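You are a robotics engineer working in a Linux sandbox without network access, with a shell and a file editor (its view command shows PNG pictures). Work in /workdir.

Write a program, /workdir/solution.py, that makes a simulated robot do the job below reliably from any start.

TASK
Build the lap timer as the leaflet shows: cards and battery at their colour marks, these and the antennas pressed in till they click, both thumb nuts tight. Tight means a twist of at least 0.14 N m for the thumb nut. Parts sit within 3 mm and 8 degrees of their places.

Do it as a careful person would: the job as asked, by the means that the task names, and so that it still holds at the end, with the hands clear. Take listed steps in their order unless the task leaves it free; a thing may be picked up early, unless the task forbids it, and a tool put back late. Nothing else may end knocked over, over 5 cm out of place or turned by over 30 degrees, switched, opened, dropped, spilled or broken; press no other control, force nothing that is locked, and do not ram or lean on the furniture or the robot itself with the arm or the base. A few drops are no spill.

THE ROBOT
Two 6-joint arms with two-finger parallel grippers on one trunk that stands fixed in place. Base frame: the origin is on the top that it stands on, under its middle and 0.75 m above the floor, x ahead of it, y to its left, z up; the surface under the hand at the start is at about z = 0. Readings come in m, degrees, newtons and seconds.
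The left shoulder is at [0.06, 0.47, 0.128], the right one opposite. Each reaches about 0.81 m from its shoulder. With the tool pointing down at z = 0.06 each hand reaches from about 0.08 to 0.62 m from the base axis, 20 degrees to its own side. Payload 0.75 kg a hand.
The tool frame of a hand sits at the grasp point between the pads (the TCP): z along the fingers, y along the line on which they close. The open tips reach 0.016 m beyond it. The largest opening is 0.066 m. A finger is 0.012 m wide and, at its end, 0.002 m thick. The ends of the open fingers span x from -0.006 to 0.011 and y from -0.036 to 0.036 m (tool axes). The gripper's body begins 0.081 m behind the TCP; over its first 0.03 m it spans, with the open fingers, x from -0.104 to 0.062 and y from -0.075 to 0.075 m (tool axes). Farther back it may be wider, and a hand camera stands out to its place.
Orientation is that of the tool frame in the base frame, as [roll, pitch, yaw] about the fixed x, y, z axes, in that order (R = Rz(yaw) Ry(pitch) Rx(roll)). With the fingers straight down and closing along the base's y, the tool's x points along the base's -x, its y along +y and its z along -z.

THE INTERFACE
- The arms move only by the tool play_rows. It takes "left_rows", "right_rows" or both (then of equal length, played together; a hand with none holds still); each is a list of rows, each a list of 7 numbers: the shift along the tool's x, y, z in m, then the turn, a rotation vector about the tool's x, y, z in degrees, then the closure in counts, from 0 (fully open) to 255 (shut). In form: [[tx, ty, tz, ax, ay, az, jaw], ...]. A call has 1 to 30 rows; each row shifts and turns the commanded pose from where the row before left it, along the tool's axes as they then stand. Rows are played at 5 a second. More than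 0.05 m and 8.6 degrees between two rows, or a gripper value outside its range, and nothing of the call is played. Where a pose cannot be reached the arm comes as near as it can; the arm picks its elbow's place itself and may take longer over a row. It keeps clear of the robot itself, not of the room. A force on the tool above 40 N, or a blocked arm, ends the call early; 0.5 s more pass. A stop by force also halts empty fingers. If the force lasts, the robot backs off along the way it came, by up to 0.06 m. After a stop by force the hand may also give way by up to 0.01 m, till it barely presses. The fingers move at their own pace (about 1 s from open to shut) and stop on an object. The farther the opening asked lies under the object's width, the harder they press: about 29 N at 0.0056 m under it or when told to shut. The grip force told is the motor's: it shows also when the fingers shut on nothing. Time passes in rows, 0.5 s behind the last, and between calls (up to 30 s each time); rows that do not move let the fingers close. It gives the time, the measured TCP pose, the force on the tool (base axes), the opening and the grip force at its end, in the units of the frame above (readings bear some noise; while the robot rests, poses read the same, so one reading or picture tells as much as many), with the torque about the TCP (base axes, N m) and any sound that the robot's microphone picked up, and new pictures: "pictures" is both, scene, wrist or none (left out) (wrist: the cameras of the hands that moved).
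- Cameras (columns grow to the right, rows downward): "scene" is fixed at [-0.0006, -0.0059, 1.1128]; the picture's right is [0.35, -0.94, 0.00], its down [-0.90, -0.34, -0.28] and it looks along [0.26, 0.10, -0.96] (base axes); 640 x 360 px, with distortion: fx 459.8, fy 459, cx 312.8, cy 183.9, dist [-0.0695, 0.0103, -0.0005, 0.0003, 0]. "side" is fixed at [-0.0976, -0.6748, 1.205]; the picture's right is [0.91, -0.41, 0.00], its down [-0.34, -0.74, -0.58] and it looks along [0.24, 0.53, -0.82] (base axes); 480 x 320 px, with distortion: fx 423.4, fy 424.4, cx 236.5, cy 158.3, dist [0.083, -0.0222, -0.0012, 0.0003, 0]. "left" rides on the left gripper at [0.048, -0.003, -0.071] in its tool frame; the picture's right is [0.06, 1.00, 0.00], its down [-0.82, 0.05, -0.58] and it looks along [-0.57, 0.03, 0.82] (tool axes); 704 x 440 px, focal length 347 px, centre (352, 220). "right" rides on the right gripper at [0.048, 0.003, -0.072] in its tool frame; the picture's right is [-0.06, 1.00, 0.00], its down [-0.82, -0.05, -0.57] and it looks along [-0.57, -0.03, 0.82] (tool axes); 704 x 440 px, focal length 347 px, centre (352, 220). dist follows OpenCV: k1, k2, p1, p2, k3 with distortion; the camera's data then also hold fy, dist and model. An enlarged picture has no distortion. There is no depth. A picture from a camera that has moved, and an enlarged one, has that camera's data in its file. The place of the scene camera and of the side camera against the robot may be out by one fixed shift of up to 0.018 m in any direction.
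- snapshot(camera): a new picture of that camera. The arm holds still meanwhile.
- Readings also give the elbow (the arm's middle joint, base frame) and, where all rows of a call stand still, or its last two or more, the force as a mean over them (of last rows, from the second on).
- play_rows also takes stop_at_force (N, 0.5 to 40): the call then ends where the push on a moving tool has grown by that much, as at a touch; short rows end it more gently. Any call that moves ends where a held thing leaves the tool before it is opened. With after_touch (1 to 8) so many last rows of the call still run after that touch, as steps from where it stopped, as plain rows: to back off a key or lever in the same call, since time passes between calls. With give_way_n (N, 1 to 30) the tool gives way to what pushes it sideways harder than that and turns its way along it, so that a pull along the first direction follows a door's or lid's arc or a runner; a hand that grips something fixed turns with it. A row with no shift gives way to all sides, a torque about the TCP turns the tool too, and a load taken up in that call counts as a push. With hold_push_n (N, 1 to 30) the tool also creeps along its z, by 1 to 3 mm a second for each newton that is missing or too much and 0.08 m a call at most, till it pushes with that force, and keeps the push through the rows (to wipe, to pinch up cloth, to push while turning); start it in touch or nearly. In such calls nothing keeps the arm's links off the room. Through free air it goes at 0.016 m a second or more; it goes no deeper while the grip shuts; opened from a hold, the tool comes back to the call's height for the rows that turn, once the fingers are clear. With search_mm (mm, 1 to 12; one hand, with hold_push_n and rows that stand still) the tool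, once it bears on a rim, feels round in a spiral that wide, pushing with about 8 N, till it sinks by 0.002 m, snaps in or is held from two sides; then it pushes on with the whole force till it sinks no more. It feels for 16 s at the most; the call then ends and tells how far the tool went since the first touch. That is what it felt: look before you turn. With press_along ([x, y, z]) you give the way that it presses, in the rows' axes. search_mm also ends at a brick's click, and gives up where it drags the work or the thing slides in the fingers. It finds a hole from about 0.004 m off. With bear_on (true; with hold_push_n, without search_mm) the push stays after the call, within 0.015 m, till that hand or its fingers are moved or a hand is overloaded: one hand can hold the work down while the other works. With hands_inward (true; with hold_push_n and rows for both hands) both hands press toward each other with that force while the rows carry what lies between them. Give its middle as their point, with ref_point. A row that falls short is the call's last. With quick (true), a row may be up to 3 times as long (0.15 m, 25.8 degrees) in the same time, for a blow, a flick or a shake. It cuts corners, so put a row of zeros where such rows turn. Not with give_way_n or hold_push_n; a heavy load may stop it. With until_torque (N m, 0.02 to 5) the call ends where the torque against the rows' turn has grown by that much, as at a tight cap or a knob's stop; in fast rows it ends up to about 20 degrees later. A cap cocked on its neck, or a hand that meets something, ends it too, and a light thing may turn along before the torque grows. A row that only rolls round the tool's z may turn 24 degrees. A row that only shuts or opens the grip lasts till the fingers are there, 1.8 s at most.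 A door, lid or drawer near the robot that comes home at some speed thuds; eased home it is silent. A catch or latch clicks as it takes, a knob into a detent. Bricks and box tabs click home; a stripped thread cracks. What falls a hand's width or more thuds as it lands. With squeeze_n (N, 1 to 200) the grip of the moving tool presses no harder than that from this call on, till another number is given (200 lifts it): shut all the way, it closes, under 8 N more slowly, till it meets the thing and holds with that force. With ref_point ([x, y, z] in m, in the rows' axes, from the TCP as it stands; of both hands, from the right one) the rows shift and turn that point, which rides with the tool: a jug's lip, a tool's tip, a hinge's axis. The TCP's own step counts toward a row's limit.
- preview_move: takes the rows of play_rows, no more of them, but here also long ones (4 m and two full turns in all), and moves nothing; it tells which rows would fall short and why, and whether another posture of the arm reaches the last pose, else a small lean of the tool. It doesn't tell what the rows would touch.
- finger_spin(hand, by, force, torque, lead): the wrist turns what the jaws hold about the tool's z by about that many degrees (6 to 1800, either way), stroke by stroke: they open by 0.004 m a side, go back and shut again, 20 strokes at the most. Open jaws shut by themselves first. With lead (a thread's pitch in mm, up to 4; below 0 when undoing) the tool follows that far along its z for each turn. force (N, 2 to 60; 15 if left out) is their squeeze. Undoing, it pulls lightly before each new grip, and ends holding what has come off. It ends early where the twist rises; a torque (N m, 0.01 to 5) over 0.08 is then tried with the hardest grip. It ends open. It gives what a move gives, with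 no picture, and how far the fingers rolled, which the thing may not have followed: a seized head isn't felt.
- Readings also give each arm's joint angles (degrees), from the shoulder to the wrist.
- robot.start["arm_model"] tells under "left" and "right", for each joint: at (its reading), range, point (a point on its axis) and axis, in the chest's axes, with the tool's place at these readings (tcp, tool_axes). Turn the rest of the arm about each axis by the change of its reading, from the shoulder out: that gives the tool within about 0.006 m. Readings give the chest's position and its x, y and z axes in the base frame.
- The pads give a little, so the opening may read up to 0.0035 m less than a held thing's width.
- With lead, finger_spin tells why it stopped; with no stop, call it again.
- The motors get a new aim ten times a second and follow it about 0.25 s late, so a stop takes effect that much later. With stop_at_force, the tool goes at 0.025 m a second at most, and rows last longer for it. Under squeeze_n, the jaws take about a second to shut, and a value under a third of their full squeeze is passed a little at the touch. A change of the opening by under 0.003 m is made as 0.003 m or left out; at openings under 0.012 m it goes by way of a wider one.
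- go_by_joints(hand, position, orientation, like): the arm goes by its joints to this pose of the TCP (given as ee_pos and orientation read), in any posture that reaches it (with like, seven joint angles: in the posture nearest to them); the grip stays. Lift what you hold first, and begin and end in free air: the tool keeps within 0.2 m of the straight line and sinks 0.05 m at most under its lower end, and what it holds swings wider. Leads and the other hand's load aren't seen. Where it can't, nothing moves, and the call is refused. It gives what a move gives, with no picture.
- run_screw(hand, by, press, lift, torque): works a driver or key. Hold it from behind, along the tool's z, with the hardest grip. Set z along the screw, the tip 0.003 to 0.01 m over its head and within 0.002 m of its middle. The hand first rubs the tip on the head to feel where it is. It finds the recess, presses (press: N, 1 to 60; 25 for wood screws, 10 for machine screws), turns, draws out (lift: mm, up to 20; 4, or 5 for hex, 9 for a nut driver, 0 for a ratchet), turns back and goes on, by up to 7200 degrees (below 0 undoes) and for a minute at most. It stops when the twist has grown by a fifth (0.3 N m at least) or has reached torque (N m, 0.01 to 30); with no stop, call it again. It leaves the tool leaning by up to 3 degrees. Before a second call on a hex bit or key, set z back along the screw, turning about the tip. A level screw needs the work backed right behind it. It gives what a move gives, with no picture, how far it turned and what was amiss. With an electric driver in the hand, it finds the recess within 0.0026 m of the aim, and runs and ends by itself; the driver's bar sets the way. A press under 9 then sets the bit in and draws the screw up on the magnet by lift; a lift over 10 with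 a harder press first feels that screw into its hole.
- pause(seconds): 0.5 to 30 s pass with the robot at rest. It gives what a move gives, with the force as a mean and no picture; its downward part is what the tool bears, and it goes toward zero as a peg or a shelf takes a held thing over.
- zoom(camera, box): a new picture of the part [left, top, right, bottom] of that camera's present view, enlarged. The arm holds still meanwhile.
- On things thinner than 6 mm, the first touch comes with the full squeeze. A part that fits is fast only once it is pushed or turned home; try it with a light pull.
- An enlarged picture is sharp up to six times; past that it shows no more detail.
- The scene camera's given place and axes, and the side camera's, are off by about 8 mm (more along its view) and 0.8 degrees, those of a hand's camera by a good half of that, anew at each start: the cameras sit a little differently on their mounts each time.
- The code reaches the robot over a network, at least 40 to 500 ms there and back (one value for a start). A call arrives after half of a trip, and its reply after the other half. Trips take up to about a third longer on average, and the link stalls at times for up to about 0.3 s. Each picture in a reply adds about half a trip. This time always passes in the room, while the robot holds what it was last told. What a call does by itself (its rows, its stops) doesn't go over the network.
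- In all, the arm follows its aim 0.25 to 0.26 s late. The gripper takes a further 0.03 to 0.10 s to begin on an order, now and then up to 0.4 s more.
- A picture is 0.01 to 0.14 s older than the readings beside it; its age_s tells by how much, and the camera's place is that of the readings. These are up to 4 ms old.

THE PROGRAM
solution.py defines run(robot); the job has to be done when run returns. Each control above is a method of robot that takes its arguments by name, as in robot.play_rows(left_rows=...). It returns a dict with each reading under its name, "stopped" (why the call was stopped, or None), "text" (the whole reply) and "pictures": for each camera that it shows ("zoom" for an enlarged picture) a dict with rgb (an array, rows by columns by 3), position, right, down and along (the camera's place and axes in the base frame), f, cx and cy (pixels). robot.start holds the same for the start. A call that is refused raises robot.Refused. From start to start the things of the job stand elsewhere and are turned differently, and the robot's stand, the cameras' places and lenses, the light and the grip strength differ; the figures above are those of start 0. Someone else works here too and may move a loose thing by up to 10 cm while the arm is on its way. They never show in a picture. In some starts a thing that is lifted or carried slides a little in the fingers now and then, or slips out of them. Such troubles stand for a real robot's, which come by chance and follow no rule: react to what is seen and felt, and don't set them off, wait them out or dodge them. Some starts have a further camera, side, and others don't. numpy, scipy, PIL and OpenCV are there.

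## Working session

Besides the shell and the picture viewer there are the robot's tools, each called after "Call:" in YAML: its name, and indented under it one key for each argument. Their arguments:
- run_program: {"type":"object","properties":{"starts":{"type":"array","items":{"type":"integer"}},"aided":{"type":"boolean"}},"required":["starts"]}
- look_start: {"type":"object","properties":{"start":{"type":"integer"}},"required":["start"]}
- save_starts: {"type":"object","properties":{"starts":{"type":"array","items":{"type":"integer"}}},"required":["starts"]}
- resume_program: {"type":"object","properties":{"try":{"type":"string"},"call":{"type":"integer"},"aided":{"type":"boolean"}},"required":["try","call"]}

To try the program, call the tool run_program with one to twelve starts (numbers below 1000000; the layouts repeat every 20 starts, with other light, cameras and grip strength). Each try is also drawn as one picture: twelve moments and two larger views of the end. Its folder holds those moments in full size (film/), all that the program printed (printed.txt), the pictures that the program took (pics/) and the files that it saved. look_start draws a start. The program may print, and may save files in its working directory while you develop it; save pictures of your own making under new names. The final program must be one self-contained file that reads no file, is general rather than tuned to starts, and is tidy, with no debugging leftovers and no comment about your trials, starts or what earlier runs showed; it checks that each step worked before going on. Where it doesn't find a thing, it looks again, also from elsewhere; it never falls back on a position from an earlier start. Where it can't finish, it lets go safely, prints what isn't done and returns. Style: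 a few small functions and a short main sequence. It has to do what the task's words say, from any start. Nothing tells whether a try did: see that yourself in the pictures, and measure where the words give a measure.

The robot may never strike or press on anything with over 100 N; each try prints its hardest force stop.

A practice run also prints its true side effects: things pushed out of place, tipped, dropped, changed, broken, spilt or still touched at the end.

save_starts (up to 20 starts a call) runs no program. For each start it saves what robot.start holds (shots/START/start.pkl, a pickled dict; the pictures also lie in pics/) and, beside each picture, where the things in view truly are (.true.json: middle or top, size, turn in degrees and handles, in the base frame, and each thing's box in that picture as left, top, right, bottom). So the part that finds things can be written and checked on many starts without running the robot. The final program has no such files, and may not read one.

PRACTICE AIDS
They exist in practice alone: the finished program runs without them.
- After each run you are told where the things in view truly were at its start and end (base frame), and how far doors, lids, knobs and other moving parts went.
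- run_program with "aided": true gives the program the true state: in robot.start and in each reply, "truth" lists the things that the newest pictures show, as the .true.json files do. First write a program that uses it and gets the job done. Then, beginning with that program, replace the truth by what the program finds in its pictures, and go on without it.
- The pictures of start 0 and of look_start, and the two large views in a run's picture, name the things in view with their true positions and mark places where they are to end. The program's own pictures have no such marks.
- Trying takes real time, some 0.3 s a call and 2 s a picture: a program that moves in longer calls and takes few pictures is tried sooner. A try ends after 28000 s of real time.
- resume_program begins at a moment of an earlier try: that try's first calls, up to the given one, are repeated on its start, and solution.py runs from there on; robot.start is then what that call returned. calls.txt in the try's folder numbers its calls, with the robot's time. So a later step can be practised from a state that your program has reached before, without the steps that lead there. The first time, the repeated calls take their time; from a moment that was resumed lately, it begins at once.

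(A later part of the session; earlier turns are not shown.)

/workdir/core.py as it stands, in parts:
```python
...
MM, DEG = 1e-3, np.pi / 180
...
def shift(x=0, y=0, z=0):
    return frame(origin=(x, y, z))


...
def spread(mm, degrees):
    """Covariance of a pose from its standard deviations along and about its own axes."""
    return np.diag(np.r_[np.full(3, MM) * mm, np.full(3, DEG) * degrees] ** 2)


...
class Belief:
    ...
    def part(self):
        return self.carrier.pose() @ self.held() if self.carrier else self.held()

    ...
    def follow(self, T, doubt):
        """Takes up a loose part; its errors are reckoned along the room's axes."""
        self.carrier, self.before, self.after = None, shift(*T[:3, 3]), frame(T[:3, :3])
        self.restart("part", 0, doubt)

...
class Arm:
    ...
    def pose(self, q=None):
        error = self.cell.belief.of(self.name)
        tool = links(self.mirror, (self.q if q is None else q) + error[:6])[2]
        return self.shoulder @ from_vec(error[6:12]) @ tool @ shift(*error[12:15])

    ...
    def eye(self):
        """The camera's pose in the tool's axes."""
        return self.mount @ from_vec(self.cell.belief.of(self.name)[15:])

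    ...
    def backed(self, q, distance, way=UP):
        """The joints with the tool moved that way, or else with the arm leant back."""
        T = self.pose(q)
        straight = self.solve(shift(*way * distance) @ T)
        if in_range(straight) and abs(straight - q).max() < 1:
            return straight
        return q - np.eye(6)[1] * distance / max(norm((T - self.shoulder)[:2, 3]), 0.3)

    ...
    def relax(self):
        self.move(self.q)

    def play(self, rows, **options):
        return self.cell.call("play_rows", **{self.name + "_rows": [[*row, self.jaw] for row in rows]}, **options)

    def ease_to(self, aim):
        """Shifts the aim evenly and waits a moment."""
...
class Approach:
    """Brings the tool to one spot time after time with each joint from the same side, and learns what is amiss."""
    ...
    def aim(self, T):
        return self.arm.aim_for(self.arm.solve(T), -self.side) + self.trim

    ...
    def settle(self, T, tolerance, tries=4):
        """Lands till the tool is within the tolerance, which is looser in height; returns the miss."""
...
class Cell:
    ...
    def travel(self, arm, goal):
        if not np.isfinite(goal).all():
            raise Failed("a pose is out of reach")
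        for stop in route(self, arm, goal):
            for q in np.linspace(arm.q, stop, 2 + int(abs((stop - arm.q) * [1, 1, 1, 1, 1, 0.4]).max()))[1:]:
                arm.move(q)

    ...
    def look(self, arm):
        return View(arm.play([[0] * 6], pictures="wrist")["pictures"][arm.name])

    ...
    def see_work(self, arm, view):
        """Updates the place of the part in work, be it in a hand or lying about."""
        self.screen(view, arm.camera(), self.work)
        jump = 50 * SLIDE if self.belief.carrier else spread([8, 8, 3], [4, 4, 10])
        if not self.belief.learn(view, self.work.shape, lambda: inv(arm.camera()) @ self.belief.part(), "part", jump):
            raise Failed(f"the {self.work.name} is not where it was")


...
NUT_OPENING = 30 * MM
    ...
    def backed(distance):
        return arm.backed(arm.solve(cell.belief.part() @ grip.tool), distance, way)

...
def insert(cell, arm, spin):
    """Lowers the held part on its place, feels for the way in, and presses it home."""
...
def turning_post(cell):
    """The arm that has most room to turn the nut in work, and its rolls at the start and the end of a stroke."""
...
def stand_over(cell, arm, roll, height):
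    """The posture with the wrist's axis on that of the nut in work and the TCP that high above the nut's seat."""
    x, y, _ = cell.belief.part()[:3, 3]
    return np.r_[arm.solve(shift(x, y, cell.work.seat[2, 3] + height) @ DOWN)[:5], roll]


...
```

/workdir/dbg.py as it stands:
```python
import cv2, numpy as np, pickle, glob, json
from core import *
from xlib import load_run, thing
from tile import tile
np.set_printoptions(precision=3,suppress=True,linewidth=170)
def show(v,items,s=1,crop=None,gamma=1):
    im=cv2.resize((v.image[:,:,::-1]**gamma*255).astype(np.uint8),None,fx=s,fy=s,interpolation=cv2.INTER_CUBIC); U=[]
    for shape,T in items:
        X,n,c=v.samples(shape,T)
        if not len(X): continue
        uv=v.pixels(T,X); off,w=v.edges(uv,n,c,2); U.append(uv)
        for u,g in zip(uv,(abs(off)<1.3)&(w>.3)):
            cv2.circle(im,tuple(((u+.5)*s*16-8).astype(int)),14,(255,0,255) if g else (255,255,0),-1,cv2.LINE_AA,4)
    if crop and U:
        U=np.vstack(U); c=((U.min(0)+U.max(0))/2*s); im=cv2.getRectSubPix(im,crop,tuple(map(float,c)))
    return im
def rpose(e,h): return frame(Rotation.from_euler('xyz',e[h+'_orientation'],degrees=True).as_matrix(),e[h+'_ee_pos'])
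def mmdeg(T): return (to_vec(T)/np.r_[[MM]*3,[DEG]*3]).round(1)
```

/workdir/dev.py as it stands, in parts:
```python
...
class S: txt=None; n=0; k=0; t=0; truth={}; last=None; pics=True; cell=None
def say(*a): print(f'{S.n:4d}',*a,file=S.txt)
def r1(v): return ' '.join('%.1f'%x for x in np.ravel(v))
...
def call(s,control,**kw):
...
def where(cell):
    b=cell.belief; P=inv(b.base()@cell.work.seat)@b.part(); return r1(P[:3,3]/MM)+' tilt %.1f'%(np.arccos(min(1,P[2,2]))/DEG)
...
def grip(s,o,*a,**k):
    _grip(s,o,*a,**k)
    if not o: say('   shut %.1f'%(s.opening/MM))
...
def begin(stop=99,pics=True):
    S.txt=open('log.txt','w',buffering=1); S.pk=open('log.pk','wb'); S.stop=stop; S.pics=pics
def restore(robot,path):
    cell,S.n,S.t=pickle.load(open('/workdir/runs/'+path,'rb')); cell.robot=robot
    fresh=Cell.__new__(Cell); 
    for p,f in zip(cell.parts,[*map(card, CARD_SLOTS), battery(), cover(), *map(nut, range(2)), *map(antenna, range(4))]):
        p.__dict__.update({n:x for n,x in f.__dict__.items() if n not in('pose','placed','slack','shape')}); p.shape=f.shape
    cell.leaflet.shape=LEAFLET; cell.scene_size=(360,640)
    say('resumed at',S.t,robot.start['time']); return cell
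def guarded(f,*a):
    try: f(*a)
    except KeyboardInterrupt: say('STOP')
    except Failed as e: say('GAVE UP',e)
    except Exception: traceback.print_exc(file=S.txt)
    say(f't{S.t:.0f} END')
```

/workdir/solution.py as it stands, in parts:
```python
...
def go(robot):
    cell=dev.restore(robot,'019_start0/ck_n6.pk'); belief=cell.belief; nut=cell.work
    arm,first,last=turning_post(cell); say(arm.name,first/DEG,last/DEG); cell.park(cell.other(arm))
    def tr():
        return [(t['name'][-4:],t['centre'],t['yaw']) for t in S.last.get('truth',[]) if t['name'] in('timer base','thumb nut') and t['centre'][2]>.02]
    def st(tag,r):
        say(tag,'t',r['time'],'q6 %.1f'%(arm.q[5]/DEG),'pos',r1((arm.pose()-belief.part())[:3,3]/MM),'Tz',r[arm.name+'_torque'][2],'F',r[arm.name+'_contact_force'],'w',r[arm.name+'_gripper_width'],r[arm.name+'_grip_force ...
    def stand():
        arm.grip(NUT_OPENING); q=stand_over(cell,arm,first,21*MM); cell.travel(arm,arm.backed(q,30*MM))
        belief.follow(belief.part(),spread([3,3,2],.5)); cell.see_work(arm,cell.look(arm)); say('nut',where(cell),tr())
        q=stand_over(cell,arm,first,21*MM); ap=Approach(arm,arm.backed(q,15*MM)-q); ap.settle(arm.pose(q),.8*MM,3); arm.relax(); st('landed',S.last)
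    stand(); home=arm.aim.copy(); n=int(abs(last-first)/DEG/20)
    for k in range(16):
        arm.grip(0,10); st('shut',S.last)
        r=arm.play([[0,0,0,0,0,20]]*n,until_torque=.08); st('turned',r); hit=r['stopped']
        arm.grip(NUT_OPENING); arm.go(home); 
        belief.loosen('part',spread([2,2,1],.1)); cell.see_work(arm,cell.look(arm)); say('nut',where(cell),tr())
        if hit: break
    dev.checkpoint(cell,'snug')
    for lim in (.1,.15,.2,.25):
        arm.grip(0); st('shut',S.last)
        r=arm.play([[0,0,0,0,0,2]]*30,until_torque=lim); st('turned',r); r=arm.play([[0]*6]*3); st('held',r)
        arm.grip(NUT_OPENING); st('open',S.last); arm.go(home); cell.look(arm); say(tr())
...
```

Call:
resume_program:
  try: "019_start0"
  call: 388
  aided: true

```text
start 0: the program ran to its end; ended at 535 s after 39 calls; force stops 0; side effects: none; picture: runs/020_start0/film.png
truly, at the start (base frame, m): timer base middle [0.346, 0.02, 0.031], turned -90.0 degrees; timer cover middle [0.461, 0.395, 0.02], turned 115.0 degrees; receiver card middle [0.265, 0.308, 0.025], turned -159.0 degrees; receiver card middle [0.238, 0.379, 0.025], turned -159.0 degrees; receiver card middle [0.279, 0.273, 0.026], turned -159.0 degrees; receiver card middle [0.251, 0.344, 0.025], turned -159.0 degrees; timer battery middle [0.203, 0.129, 0.011], turned -56.0 degrees; thumb nut middle [0.401, -0.19, 0.007], turned 154.0 degrees; thumb nut middle [0.124, -0.289, 0.007], turned 78.0 degrees; antenna middle [0.342, -0.206, 0.043], turned 177.0 degrees; antenna middle [0.34, -0.253, 0.043], turned 177.0 degrees; antenna middle [0.337, -0.301, 0.043], turned 177.0 degrees; antenna middle [0.334, -0.349, 0.043], turned 177.0 degrees; antenna holder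 middle [0.338, -0.277, 0.007], turned -93.0 degrees; card holder middle [0.269, 0.306, 0.007], turned -69.0 degrees; leaflet middle [0.577, 0.006, 0.133], turned -86.0 degrees
truly, at the end (base frame, m): timer base middle [0.346, 0.02, 0.031], turned -90.0 degrees; timer cover middle [0.328, 0.019, 0.035], turned 90.0 degrees; receiver card middle [0.327, 0.1, 0.031], turned -180.0 degrees; receiver card middle [0.327, 0.064, 0.029], turned -180.0 degrees; thumb nut middle [0.401, -0.19, 0.007], turned 154.0 degrees; thumb nut middle [0.326, 0.132, 0.066], turned 25.0 degrees; antenna middle [0.342, -0.206, 0.043], turned 177.0 degrees; antenna middle [0.34, -0.253, 0.043], turned 177.0 degrees; antenna middle [0.337, -0.301, 0.043], turned 177.0 degrees; antenna middle [0.334, -0.349, 0.043], turned 177.0 degrees; card holder middle [0.264, 0.306, 0.007], turned -68.0 degrees; leaflet middle [0.577, 0.006, 0.133], turned -86.0 degrees; antenna holder middle [0.338, -0.277, 0.007], turned -93.0 degrees
```

```bash
cd /workdir && grep -v 'see part' runs/020_start0/log.txt | cut -c1-190
```

```text
 388 resumed at 487.8 487.8
 388 left 160.0 -160.0
 392 note refused
 394 nut -1.6 -1.7 1.3 tilt 0.8 [('base', [0.346, 0.02, 0.031], -90.0), (' nut', [0.326, 0.132, 0.066], 25.0)]
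 394 note refused
 395 note refused
 396 note refused
 397 note refused
 398    land 5.8 2.9 50.3
 398 note refused
 399 note refused
 400 note refused
 401 note refused
 402    land 5.3 2.6 50.8
 402 note refused
 403 note refused
 404 note refused
 405 note refused
 406    land 5.0 2.6 53.0
 406 note refused
 407 landed t 527.5 q6 159.6 pos 3.5 4.4 118.3 Tz -0.02 F [-0.8, -0.5, -3.1] w 0.03 0.1
 408    shut 0.0
 408 shut t 529.7 q6 159.5 pos 4.6 5.0 120.7 Tz -0.04 F [0.2, 0.7, -2.9] w 0.0 22.4
 409 turned t 530.5 q6 150.0 pos 6.4 6.6 120.7 Tz 0.12 F [-1.2, 1.7, -2.3] w 0.0 22.8
 410 note refused
 412 FAILED the thumb nut 1 is not where it was
 412 GAVE UP the thumb nut 1 is not where it was
 412 t535 END
```

```bash
cd /workdir && sed -i 's/say(arm.name,first\/DEG,last\/DEG)/say(arm.name,first\/DEG,last\/DEG); cell.park(cell.other(arm))/' solution.py
```

```text
(no output)
```

Call:
resume_program:
  try: "019_start0"
  call: 388
  aided: true

```text
start 0: the program ran to its end; ended at 715 s after 94 calls; force stops 0; side effects: none; picture: runs/021_start0/film.png
truly, at the start (base frame, m): timer base middle [0.346, 0.02, 0.031], turned -90.0 degrees; timer cover middle [0.461, 0.395, 0.02], turned 115.0 degrees; receiver card middle [0.265, 0.308, 0.025], turned -159.0 degrees; receiver card middle [0.238, 0.379, 0.025], turned -159.0 degrees; receiver card middle [0.279, 0.273, 0.026], turned -159.0 degrees; receiver card middle [0.251, 0.344, 0.025], turned -159.0 degrees; timer battery middle [0.203, 0.129, 0.011], turned -56.0 degrees; thumb nut middle [0.401, -0.19, 0.007], turned 154.0 degrees; thumb nut middle [0.124, -0.289, 0.007], turned 78.0 degrees; antenna middle [0.342, -0.206, 0.043], turned 177.0 degrees; antenna middle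 [0.34, -0.253, 0.043], turned 177.0 degrees; antenna middle [0.337, -0.301, 0.043], turned 177.0 degrees; antenna middle [0.334, -0.349, 0.043], turned 177.0 degrees; antenna holder middle [0.338, -0.277, 0.007], turned -93.0 degrees; card holder middle [0.269, 0.306, 0.007], turned -69.0 degrees; leaflet middle [0.577, 0.006, 0.133], turned -86.0 degrees
truly, at the end (base frame, m): timer base middle [0.346, 0.021, 0.031], turned -90.0 degrees; timer cover middle [0.328, 0.021, 0.036], turned 90.0 degrees; thumb nut middle [0.401, -0.19, 0.007], turned 154.0 degrees; thumb nut middle [0.327, 0.133, 0.061], turned -91.0 degrees; antenna middle [0.342, -0.206, 0.043], turned 177.0 degrees; antenna middle [0.34, -0.253, 0.043], turned 177.0 degrees; antenna middle [0.337, -0.301, 0.043], turned 177.0 degrees; antenna middle [0.334, -0.349, 0.043], turned 177.0 degrees; card holder middle [0.264, 0.306, 0.007], turned -68.0 degrees; leaflet middle [0.577, 0.006, 0.133], turned -86.0 degrees; antenna holder middle [0.338, -0.277, 0.007], turned -93.0 degrees
```

```bash
cd /workdir && grep -v 'see part' runs/021_start0/log.txt | cut -c1-190
```

```text
 388 resumed at 487.8 487.8
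 388 left 160.0 -160.0
 394 nut -2.0 -1.7 1.5 tilt 0.8 [('base', [0.346, 0.02, 0.031], -90.0), (' nut', [0.326, 0.132, 0.066], 25.0)]
 398    land -0.5 -0.8 -0.1
 402    land 0.1 -0.2 0.4
 403 landed t 506.3 q6 160.1 pos 0.1 -0.3 19.5 Tz 0.0 F [-0.1, -1.4, -0.6] w 0.03 0.0
 404    shut 19.0
 404 shut t 507.9 q6 160.1 pos 0.5 -0.4 19.5 Tz 0.0 F [0.5, -0.8, -0.2] w 0.019 8.7
 405 turned t 514.5 q6 -159.0 pos -0.3 -0.8 19.5 Tz 0.11 F [-2.7, 2.8, 0.7] w 0.019 8.7
 408 nut -2.9 -1.9 1.0 tilt 0.8 [('base', [0.346, 0.02, 0.031], -90.0), (' nut', [0.326, 0.132, 0.066], 67.0)]
 409    shut 19.0
 409 shut t 523.2 q6 160.0 pos 0.3 -1.3 20.5 Tz 0.01 F [0.5, -0.5, -0.5] w 0.019 8.6
 410 turned t 529.8 q6 -158.9 pos 0.0 -1.7 20.2 Tz 0.11 F [-1.4, -0.1, -0.6] w 0.019 8.0
 413 nut -2.8 -2.1 0.6 tilt 0.9 [('base', [0.346, 0.02, 0.031], -90.0), (' nut', [0.326, 0.132, 0.065], 108.0)]
 414    shut 19.0
 414 shut t 538.3 q6 160.0 pos 0.4 -0.7 20.8 Tz 0.0 F [1.2, -0.9, -0.8] w 0.019 7.6
 415 turned t 544.5 q6 -159.2 pos -0.4 -1.2 20.4 Tz 0.13 F [-3.4, 4.0, -0.4] w 0.019 8.1
 418 nut -2.0 -2.2 0.6 tilt 0.9 [('base', [0.345, 0.02, 0.031], -90.0), (' nut', [0.325, 0.132, 0.064], 149.0)]
 419    shut 19.0
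 419 shut t 553.2 q6 160.0 pos 0.7 -1.2 20.8 Tz 0.03 F [1.3, -3.5, 2.4] w 0.019 8.5
 420 turned t 559.4 q6 -158.9 pos 0.9 -0.9 20.4 Tz 0.13 F [-1.0, 1.1, -0.4] w 0.019 7.8
 423 nut -1.4 -1.9 0.5 tilt 1.0 [('base', [0.345, 0.02, 0.031], -90.0), (' nut', [0.325, 0.132, 0.064], -169.0)]
 424    shut 19.0
 424 shut t 567.9 q6 159.9 pos 0.1 -0.2 20.9 Tz 0.01 F [-0.1, -1.3, 1.6] w 0.019 8.3
 425 turned t 574.1 q6 -158.9 pos 0.1 -0.3 20.7 Tz 0.1 F [-3.0, 4.2, 0.4] w 0.019 8.4
 428 nut -1.3 -2.2 0.3 tilt 1.0 [('base', [0.345, 0.02, 0.031], -90.0), (' nut', [0.325, 0.132, 0.063], -125.0)]
 429    shut 19.0
 429 shut t 582.5 q6 160.1 pos 0.3 -0.5 21.4 Tz 0.02 F [-1.2, 1.2, -0.1] w 0.019 7.7
 430 turned t 588.8 q6 -159.2 pos 0.4 -0.3 20.9 Tz 0.1 F [-0.3, 0.2, 0.0] w 0.019 8.1
 433 nut -1.1 -2.1 -0.0 tilt 1.0 [('base', [0.345, 0.02, 0.031], -90.0), (' nut', [0.325, 0.132, 0.062], -82.0)]
 434    shut 19.0
 434 shut t 597.3 q6 160.0 pos 0.3 -0.8 21.5 Tz 0.0 F [-1.7, 1.5, 0.2] w 0.019 8.5
 435 turned t 604.3 q6 -159.1 pos -0.0 0.1 20.9 Tz 0.15 F [1.6, -1.5, 0.5] w 0.019 8.0
 438 nut -1.0 -1.9 -0.5 tilt 1.0 [('base', [0.345, 0.02, 0.031], -90.0), (' nut', [0.325, 0.132, 0.061], -34.0)]
 439    shut 18.8
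 439 shut t 612.7 q6 160.0 pos -0.2 1.0 21.9 Tz 0.0 F [-1.2, 3.6, -0.6] w 0.0188 8.4
 440 turned t 620.1 q6 -158.7 pos 0.4 -0.1 22.2 Tz 0.18 F [-2.1, 0.8, 0.0] w 0.0193 9.4
 443 nut -1.0 -2.1 -0.8 tilt 1.1 [('base', [0.345, 0.02, 0.031], -90.0), (' nut', [0.325, 0.132, 0.061], -67.0)]
 444    shut 18.8
 444 shut t 628.8 q6 160.1 pos 0.4 0.0 22.7 Tz 0.03 F [1.9, -2.8, 1.9] w 0.0188 8.5
 445 turned t 635.5 q6 -159.1 pos 0.8 0.0 22.7 Tz 0.2 F [0.6, -1.5, 0.1] w 0.019 8.8
 448 nut -1.4 -2.1 -0.9 tilt 1.1 [('base', [0.345, 0.02, 0.031], -90.0), (' nut', [0.325, 0.132, 0.061], -69.0)]
 449    shut 19.0
 449 shut t 644.3 q6 160.0 pos 0.0 -0.1 23.0 Tz 0.01 F [0.1, 0.0, 1.0] w 0.019 8.5
 450 turned t 650.9 q6 -159.5 pos 4.1 -2.7 24.2 Tz 0.13 F [2.6, -3.8, 0.7] w 0.0168 7.2
 453 nut -2.3 -4.3 -0.9 tilt 1.1 [('base', [0.344, 0.021, 0.031], -89.0), (' nut', [0.323, 0.133, 0.061], -70.0)]
 454    shut 19.0
 454 shut t 659.4 q6 159.9 pos 1.2 -3.5 23.5 Tz -0.05 F [-1.2, -0.2, -0.2] w 0.019 8.4
 455   ! play_rows stopped in row 6 (left hand): the held thing left the tool; the commanded pose is now the measured one 
 455 turned t 662.5 q6 49.2 pos -8.6 -3.7 24.1 Tz -0.04 F [2.7, -3.2, 3.1] w 0.0 19.9
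 458 nut -3.0 -0.0 -1.1 tilt 1.2 [('base', [0.346, 0.021, 0.031], -90.0), (' nut', [0.327, 0.133, 0.061], -70.0)]
 458 t667 CHECKPOINT snug
 459    shut 18.5
 459 shut t 668.0 q6 159.7 pos 0.7 -2.1 25.4 Tz -0.02 F [0.1, 1.4, 0.4] w 0.0185 28.7
 460   ! play_rows stopped in row 4 (left hand): the torque grew by the amount asked; the commanded pose is now the measured one 
 460 turned t 670.0 q6 154.4 pos 0.5 -2.1 25.4 Tz -0.15 F [-1.3, 0.6, -2.0] w 0.0185 28.9
 461 held t 671.2 q6 154.6 pos 0.5 -2.1 25.4 Tz -0.11 F [-0.7, 0.9, -2.2] w 0.0185 29.0
 462 open t 672.2 q6 154.9 pos 1.0 -2.9 25.3 Tz -0.11 F [2.3, -4.5, 0.4] w 0.0294 0.0
 464 [('base', [0.346, 0.021, 0.031], -90.0), (' nut', [0.327, 0.133, 0.061], -74.0)]
 465    shut 18.5
 465 shut t 675.1 q6 160.0 pos 0.4 -2.2 25.1 Tz 0.01 F [2.0, -2.4, 1.9] w 0.0185 29.5
 466   ! play_rows stopped in row 8 (left hand): the torque grew by the amount asked; the commanded pose is now the measured one 
 466 turned t 678.0 q6 149.8 pos 0.3 -2.3 25.1 Tz -0.11 F [2.6, -3.5, 2.7] w 0.0185 28.7
 467 held t 679.2 q6 149.9 pos 0.3 -2.4 25.1 Tz -0.04 F [2.3, -1.8, 1.0] w 0.0185 29.0
 468 open t 680.2 q6 150.1 pos 0.1 -1.5 25.3 Tz -0.05 F [-1.3, 1.1, -0.5] w 0.0305 0.0
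 470 [('base', [0.346, 0.021, 0.031], -90.0), (' nut', [0.327, 0.133, 0.061], -80.0)]
 471    shut 18.5
 471 shut t 683.0 q6 160.1 pos 0.4 -1.6 25.3 Tz 0.0 F [-0.9, 2.2, 0.6] w 0.0185 28.4
 472 turned t 693.2 q6 100.8 pos -4.4 -5.2 25.0 Tz 0.06 F [-2.0, -1.2, 1.1] w 0.0165 29.1
 473 held t 694.4 q6 100.5 pos -4.5 -5.3 24.9 Tz 0.01 F [0.0, -3.7, 2.9] w 0.0165 29.2
 474 open t 695.4 q6 100.4 pos -3.4 -4.3 25.2 Tz 0.1 F [0.7, -2.7, 0.9] w 0.0305 0.1
 476 [('base', [0.346, 0.021, 0.031], -90.0), (' nut', [0.327, 0.133, 0.061], -86.0)]
 477    shut 18.5
 477 shut t 698.9 q6 160.0 pos 0.2 -1.9 24.7 Tz -0.03 F [-0.1, 0.4, 0.5] w 0.0185 29.1
 478 turned t 710.3 q6 100.4 pos -4.2 -4.6 24.6 Tz -0.01 F [-0.7, -2.9, 3.2] w 0.0171 29.0
 479 held t 711.5 q6 100.3 pos -4.3 -4.6 24.6 Tz 0.06 F [0.5, -3.1, 2.3] w 0.0171 29.3
 480 open t 712.5 q6 100.2 pos -3.2 -4.1 24.3 Tz 0.09 F [-1.6, -0.3, 0.6] w 0.0302 0.0
 482 [('base', [0.346, 0.021, 0.031], -90.0), (' nut', [0.327, 0.133, 0.061], -91.0)]
 482 t715 END
```

```bash
cd /workdir
cat > solution.py <<'E'
import sys; sys.path.insert(0,'/workdir')
import dev,core
from dev import *
def go(robot):
    cell=dev.restore(robot,'021_start0/ck_snug.pk'); belief=cell.belief; nut=cell.work
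    arm,first,last=turning_post(cell)
    def tr():
        return [(t['name'][-4:],t['centre'][:2],t['yaw']) for t in S.last.get('truth',[]) if t['name'] in('timer base','thumb nut') and t['centre'][2]>.02]
    def st(tag,r):
        say(tag,'q6 %.2f lag %.2f'%(arm.q[5]/DEG,(arm.q[5]-arm.aim[5])/DEG),'pos',r1((arm.pose()-belief.part())[:3,3]/MM),'Tz',r[arm.name+'_torque'][2],'w',r[arm.name+'_gripper_width'],tr())
    def stand(roll):
        arm.grip(NUT_OPENING); q=stand_over(cell,arm,roll,18.5*MM); cell.travel(arm,arm.backed(q,30*MM))
        belief.follow(belief.part(),spread([3,3,2],.5)); cell.see_work(arm,cell.look(arm)); say('nut',where(cell),tr())
        q=stand_over(cell,arm,roll,18.5*MM); ap=Approach(arm,arm.backed(q,15*MM)-q); ap.settle(arm.pose(q)@shift(-3*MM),.8*MM,3); st('landed',S.last)
    stand(60*DEG)
    for i in range(3):
        arm.ease_to(arm.aim-np.eye(6)[5]*2*DEG); st('free',S.last)
    stand(60*DEG); arm.grip(0)
    for i in range(22):
        arm.ease_to(arm.aim-np.eye(6)[5]*2*DEG)
        r=arm.play([[0]*6]*4,**({'pictures':'wrist'} if i%2 else {})); st('step',r)
    arm.relax(); arm.grip(NUT_OPENING); cell.look(arm); say(tr())
    stand(60*DEG)
    r=cell.call('finger_spin',hand=arm.name,by=60,torque=.25,lead=.8); say([l for l in r['text'].split('\n') if not l.startswith(('left','right','chest'))]); cell.look(arm); say(tr())
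def run(robot):
    dev.begin(); dev.guarded(go,robot)
E
```

```text
(no output)
```

Call:
resume_program:
  try: "021_start0"
  call: 458
  aided: true

```text
start 0: the program ran to its end; ended at 790 s after 82 calls; force stops 0; side effects: none; picture: runs/022_start0/film.png
truly, at the start (base frame, m): timer base middle [0.346, 0.02, 0.031], turned -90.0 degrees; timer cover middle [0.461, 0.395, 0.02], turned 115.0 degrees; receiver card middle [0.265, 0.308, 0.025], turned -159.0 degrees; receiver card middle [0.238, 0.379, 0.025], turned -159.0 degrees; receiver card middle [0.279, 0.273, 0.026], turned -159.0 degrees; receiver card middle [0.251, 0.344, 0.025], turned -159.0 degrees; timer battery middle [0.203, 0.129, 0.011], turned -56.0 degrees; thumb nut middle [0.401, -0.19, 0.007], turned 154.0 degrees; thumb nut middle [0.124, -0.289, 0.007], turned 78.0 degrees; antenna middle [0.342, -0.206, 0.043], turned 177.0 degrees; antenna middle [0.34, -0.253, 0.043], turned 177.0 degrees; antenna middle [0.337, -0.301, 0.043], turned 177.0 degrees; antenna middle [0.334, -0.349, 0.043], turned 177.0 degrees; antenna holder middle [0.338, -0.277, 0.007], turned -93.0 degrees; card holder middle [0.269, 0.306, 0.007], turned -69.0 degrees; leaflet middle [0.577, 0.006, 0.133], turned -86.0 degrees
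truly, at the end (base frame, m): timer base middle [0.346, 0.021, 0.031], turned -90.0 degrees; timer cover middle [0.328, 0.021, 0.036], turned 90.0 degrees; thumb nut middle [0.401, -0.19, 0.007], turned 154.0 degrees; thumb nut middle [0.327, 0.133, 0.061], turned -87.0 degrees; antenna middle [0.342, -0.206, 0.043], turned 177.0 degrees; antenna middle [0.34, -0.253, 0.043], turned 177.0 degrees; antenna middle [0.337, -0.301, 0.043], turned 177.0 degrees; antenna middle [0.334, -0.349, 0.043], turned 177.0 degrees; card holder middle [0.264, 0.306, 0.007], turned -68.0 degrees; leaflet middle [0.577, 0.006, 0.133], turned -86.0 degrees; antenna holder middle [0.338, -0.277, 0.007], turned -93.0 degrees
```

```bash
cd /workdir && grep -v 'see part' runs/022_start0/log.txt | cut -c1-400
```

```text
 458 resumed at 666.8 666.8
 463 nut -2.6 0.1 -1.3 tilt 1.1 [('base', [0.346, 0.021], -90.0), (' nut', [0.327, 0.133], -70.0)]
 467    land -0.2 -0.3 0.2
 467 landed q6 59.70 lag -0.32 pos 2.7 0.1 20.0 Tz -0.07 w 0.03 [('base', [0.346, 0.021], -90.0), (' nut', [0.327, 0.133], -70.0)]
 468 free q6 58.30 lag 0.29 pos 1.7 0.5 17.4 Tz 0.06 w 0.03 [('base', [0.346, 0.021], -90.0), (' nut', [0.327, 0.133], -70.0)]
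 469 free q6 56.37 lag 0.36 pos 0.9 1.2 16.9 Tz 0.05 w 0.03 [('base', [0.346, 0.021], -90.0), (' nut', [0.327, 0.133], -70.0)]
 470 free q6 54.40 lag 0.38 pos 1.2 0.9 16.6 Tz 0.09 w 0.03 [('base', [0.346, 0.021], -90.0), (' nut', [0.327, 0.133], -69.0)]
 473 nut -2.5 0.1 -1.6 tilt 1.1 [('base', [0.346, 0.021], -90.0), (' nut', [0.327, 0.133], -69.0)]
 477    land -0.8 -0.9 0.3
 481    land -0.0 0.1 0.1
 481 landed q6 59.54 lag -0.17 pos 3.0 0.5 20.2 Tz -0.1 w 0.03 [('base', [0.346, 0.021], -90.0), (' nut', [0.327, 0.133], -69.0)]
 482    shut 18.8
 484 step q6 58.13 lag 0.42 pos 3.0 0.5 19.4 Tz 0.15 w 0.0188 [('base', [0.346, 0.021], -90.0), (' nut', [0.327, 0.133], -71.0)]
 486 step q6 56.04 lag 0.33 pos 3.0 0.4 19.4 Tz 0.11 w 0.0188 [('base', [0.346, 0.021], -90.0), (' nut', [0.327, 0.133], -72.0)]
 488 step q6 53.81 lag 0.10 pos 2.9 0.3 19.4 Tz 0.12 w 0.0185 [('base', [0.346, 0.021], -90.0), (' nut', [0.327, 0.133], -73.0)]
 490 step q6 51.89 lag 0.17 pos 2.8 0.2 19.3 Tz 0.14 w 0.0185 [('base', [0.346, 0.021], -90.0), (' nut', [0.327, 0.133], -74.0)]
 492 step q6 49.82 lag 0.11 pos 2.7 0.1 19.3 Tz 0.08 w 0.0188 [('base', [0.346, 0.021], -90.0), (' nut', [0.327, 0.133], -75.0)]
 494 step q6 47.90 lag 0.19 pos 2.8 -0.3 19.2 Tz 0.1 w 0.0188 [('base', [0.346, 0.021], -90.0), (' nut', [0.327, 0.133], -75.0)]
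 496 step q6 45.90 lag 0.19 pos 2.7 -0.4 19.2 Tz 0.11 w 0.0188 [('base', [0.346, 0.021], -90.0), (' nut', [0.327, 0.133], -76.0)]
 498 step q6 43.72 lag 0.01 pos 2.6 -0.4 19.1 Tz 0.13 w 0.0188 [('base', [0.346, 0.021], -90.0), (' nut', [0.327, 0.133], -77.0)]
 500 step q6 42.16 lag 0.45 pos 2.5 -0.5 19.1 Tz 0.15 w 0.0188 [('base', [0.346, 0.021], -90.0), (' nut', [0.327, 0.133], -78.0)]
 502 step q6 40.46 lag 0.75 pos 2.4 -0.5 19.0 Tz 0.17 w 0.0188 [('base', [0.346, 0.021], -90.0), (' nut', [0.327, 0.133], -79.0)]
 504 step q6 38.04 lag 0.33 pos 2.4 -0.6 19.0 Tz 0.17 w 0.0188 [('base', [0.346, 0.021], -90.0), (' nut', [0.327, 0.133], -80.0)]
 506 step q6 36.03 lag 0.32 pos 2.3 -0.7 19.0 Tz 0.17 w 0.0188 [('base', [0.346, 0.021], -90.0), (' nut', [0.327, 0.133], -81.0)]
 508 step q6 34.12 lag 0.41 pos 2.2 -0.7 18.9 Tz 0.13 w 0.0188 [('base', [0.346, 0.021], -90.0), (' nut', [0.327, 0.133], -82.0)]
 510 step q6 31.71 lag -0.00 pos 1.9 -0.4 18.8 Tz 0.13 w 0.0188 [('base', [0.346, 0.021], -90.0), (' nut', [0.327, 0.133], -83.0)]
 512 step q6 30.13 lag 0.42 pos 1.9 -0.4 18.7 Tz 0.16 w 0.0185 [('base', [0.346, 0.021], -90.0), (' nut', [0.327, 0.133], -84.0)]
 514 step q6 27.93 lag 0.22 pos 1.8 -0.5 18.7 Tz 0.12 w 0.0188 [('base', [0.346, 0.021], -90.0), (' nut', [0.327, 0.133], -85.0)]
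 516 step q6 25.82 lag 0.11 pos 1.7 -0.5 18.6 Tz 0.12 w 0.0188 [('base', [0.346, 0.021], -90.0), (' nut', [0.327, 0.133], -85.0)]
 518 step q6 24.12 lag 0.40 pos 1.6 -0.5 18.5 Tz 0.13 w 0.0188 [('base', [0.346, 0.021], -90.0), (' nut', [0.327, 0.133], -85.0)]
 520 step q6 21.93 lag 0.22 pos 1.4 -0.5 18.5 Tz 0.1 w 0.0185 [('base', [0.346, 0.021], -90.0), (' nut', [0.327, 0.133], -86.0)]
 522 step q6 20.43 lag 0.72 pos 1.4 -0.7 18.0 Tz 0.14 w 0.0185 [('base', [0.346, 0.021], -90.0), (' nut', [0.327, 0.133], -86.0)]
 524 step q6 17.95 lag 0.24 pos 1.3 -0.6 18.0 Tz 0.1 w 0.0185 [('base', [0.346, 0.021], -90.0), (' nut', [0.327, 0.133], -86.0)]
 526 step q6 15.94 lag 0.23 pos 1.1 -0.6 18.0 Tz 0.06 w 0.0185 [('base', [0.346, 0.021], -90.0), (' nut', [0.327, 0.133], -86.0)]
 529 [('base', [0.346, 0.021], -90.0), (' nut', [0.327, 0.133], -86.0)]
 534 nut -2.7 0.4 -1.6 tilt 1.0 [('base', [0.346, 0.021], -90.0), (' nut', [0.327, 0.133], -86.0)]
 538    land -0.0 -0.3 0.1
 538 landed q6 59.88 lag -0.13 pos 2.9 0.0 20.2 Tz -0.09 w 0.0294 [('base', [0.346, 0.021], -90.0), (' nut', [0.327, 0.133], -86.0)]
 539 ['time: 789.0', 'fingers rolled: 60.0', 'strokes: 1']
 540 [('base', [0.346, 0.021], -90.0), (' nut', [0.327, 0.133], -87.0)]
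 540 t790 END
```

```bash
cd /workdir && wc -l src/*.py && ls runs | tail -30
```

```text
  108 src/1_geometry.py
  118 src/2_shapes.py
  175 src/3_vision.py
  115 src/4_parts.py
  234 src/5_robot.py
  177 src/6_planning.py
  110 src/7_cell.py
  121 src/8_finding.py
  180 src/9_actions.py
   61 src/A_main.py
 1399 total
013_start20
014_start3
015_start100
015_start101
015_start102
015_start103
015_start104
015_start105
015_start106
015_start107
015_start108
015_start109
016_start110
016_start111
016_start112
016_start113
016_start114
016_start115
016_start116
016_start117
016_start118
016_start119
017_start0
017_start3
018_start0
018_start3
019_start0
020_start0
021_start0
022_start0
```

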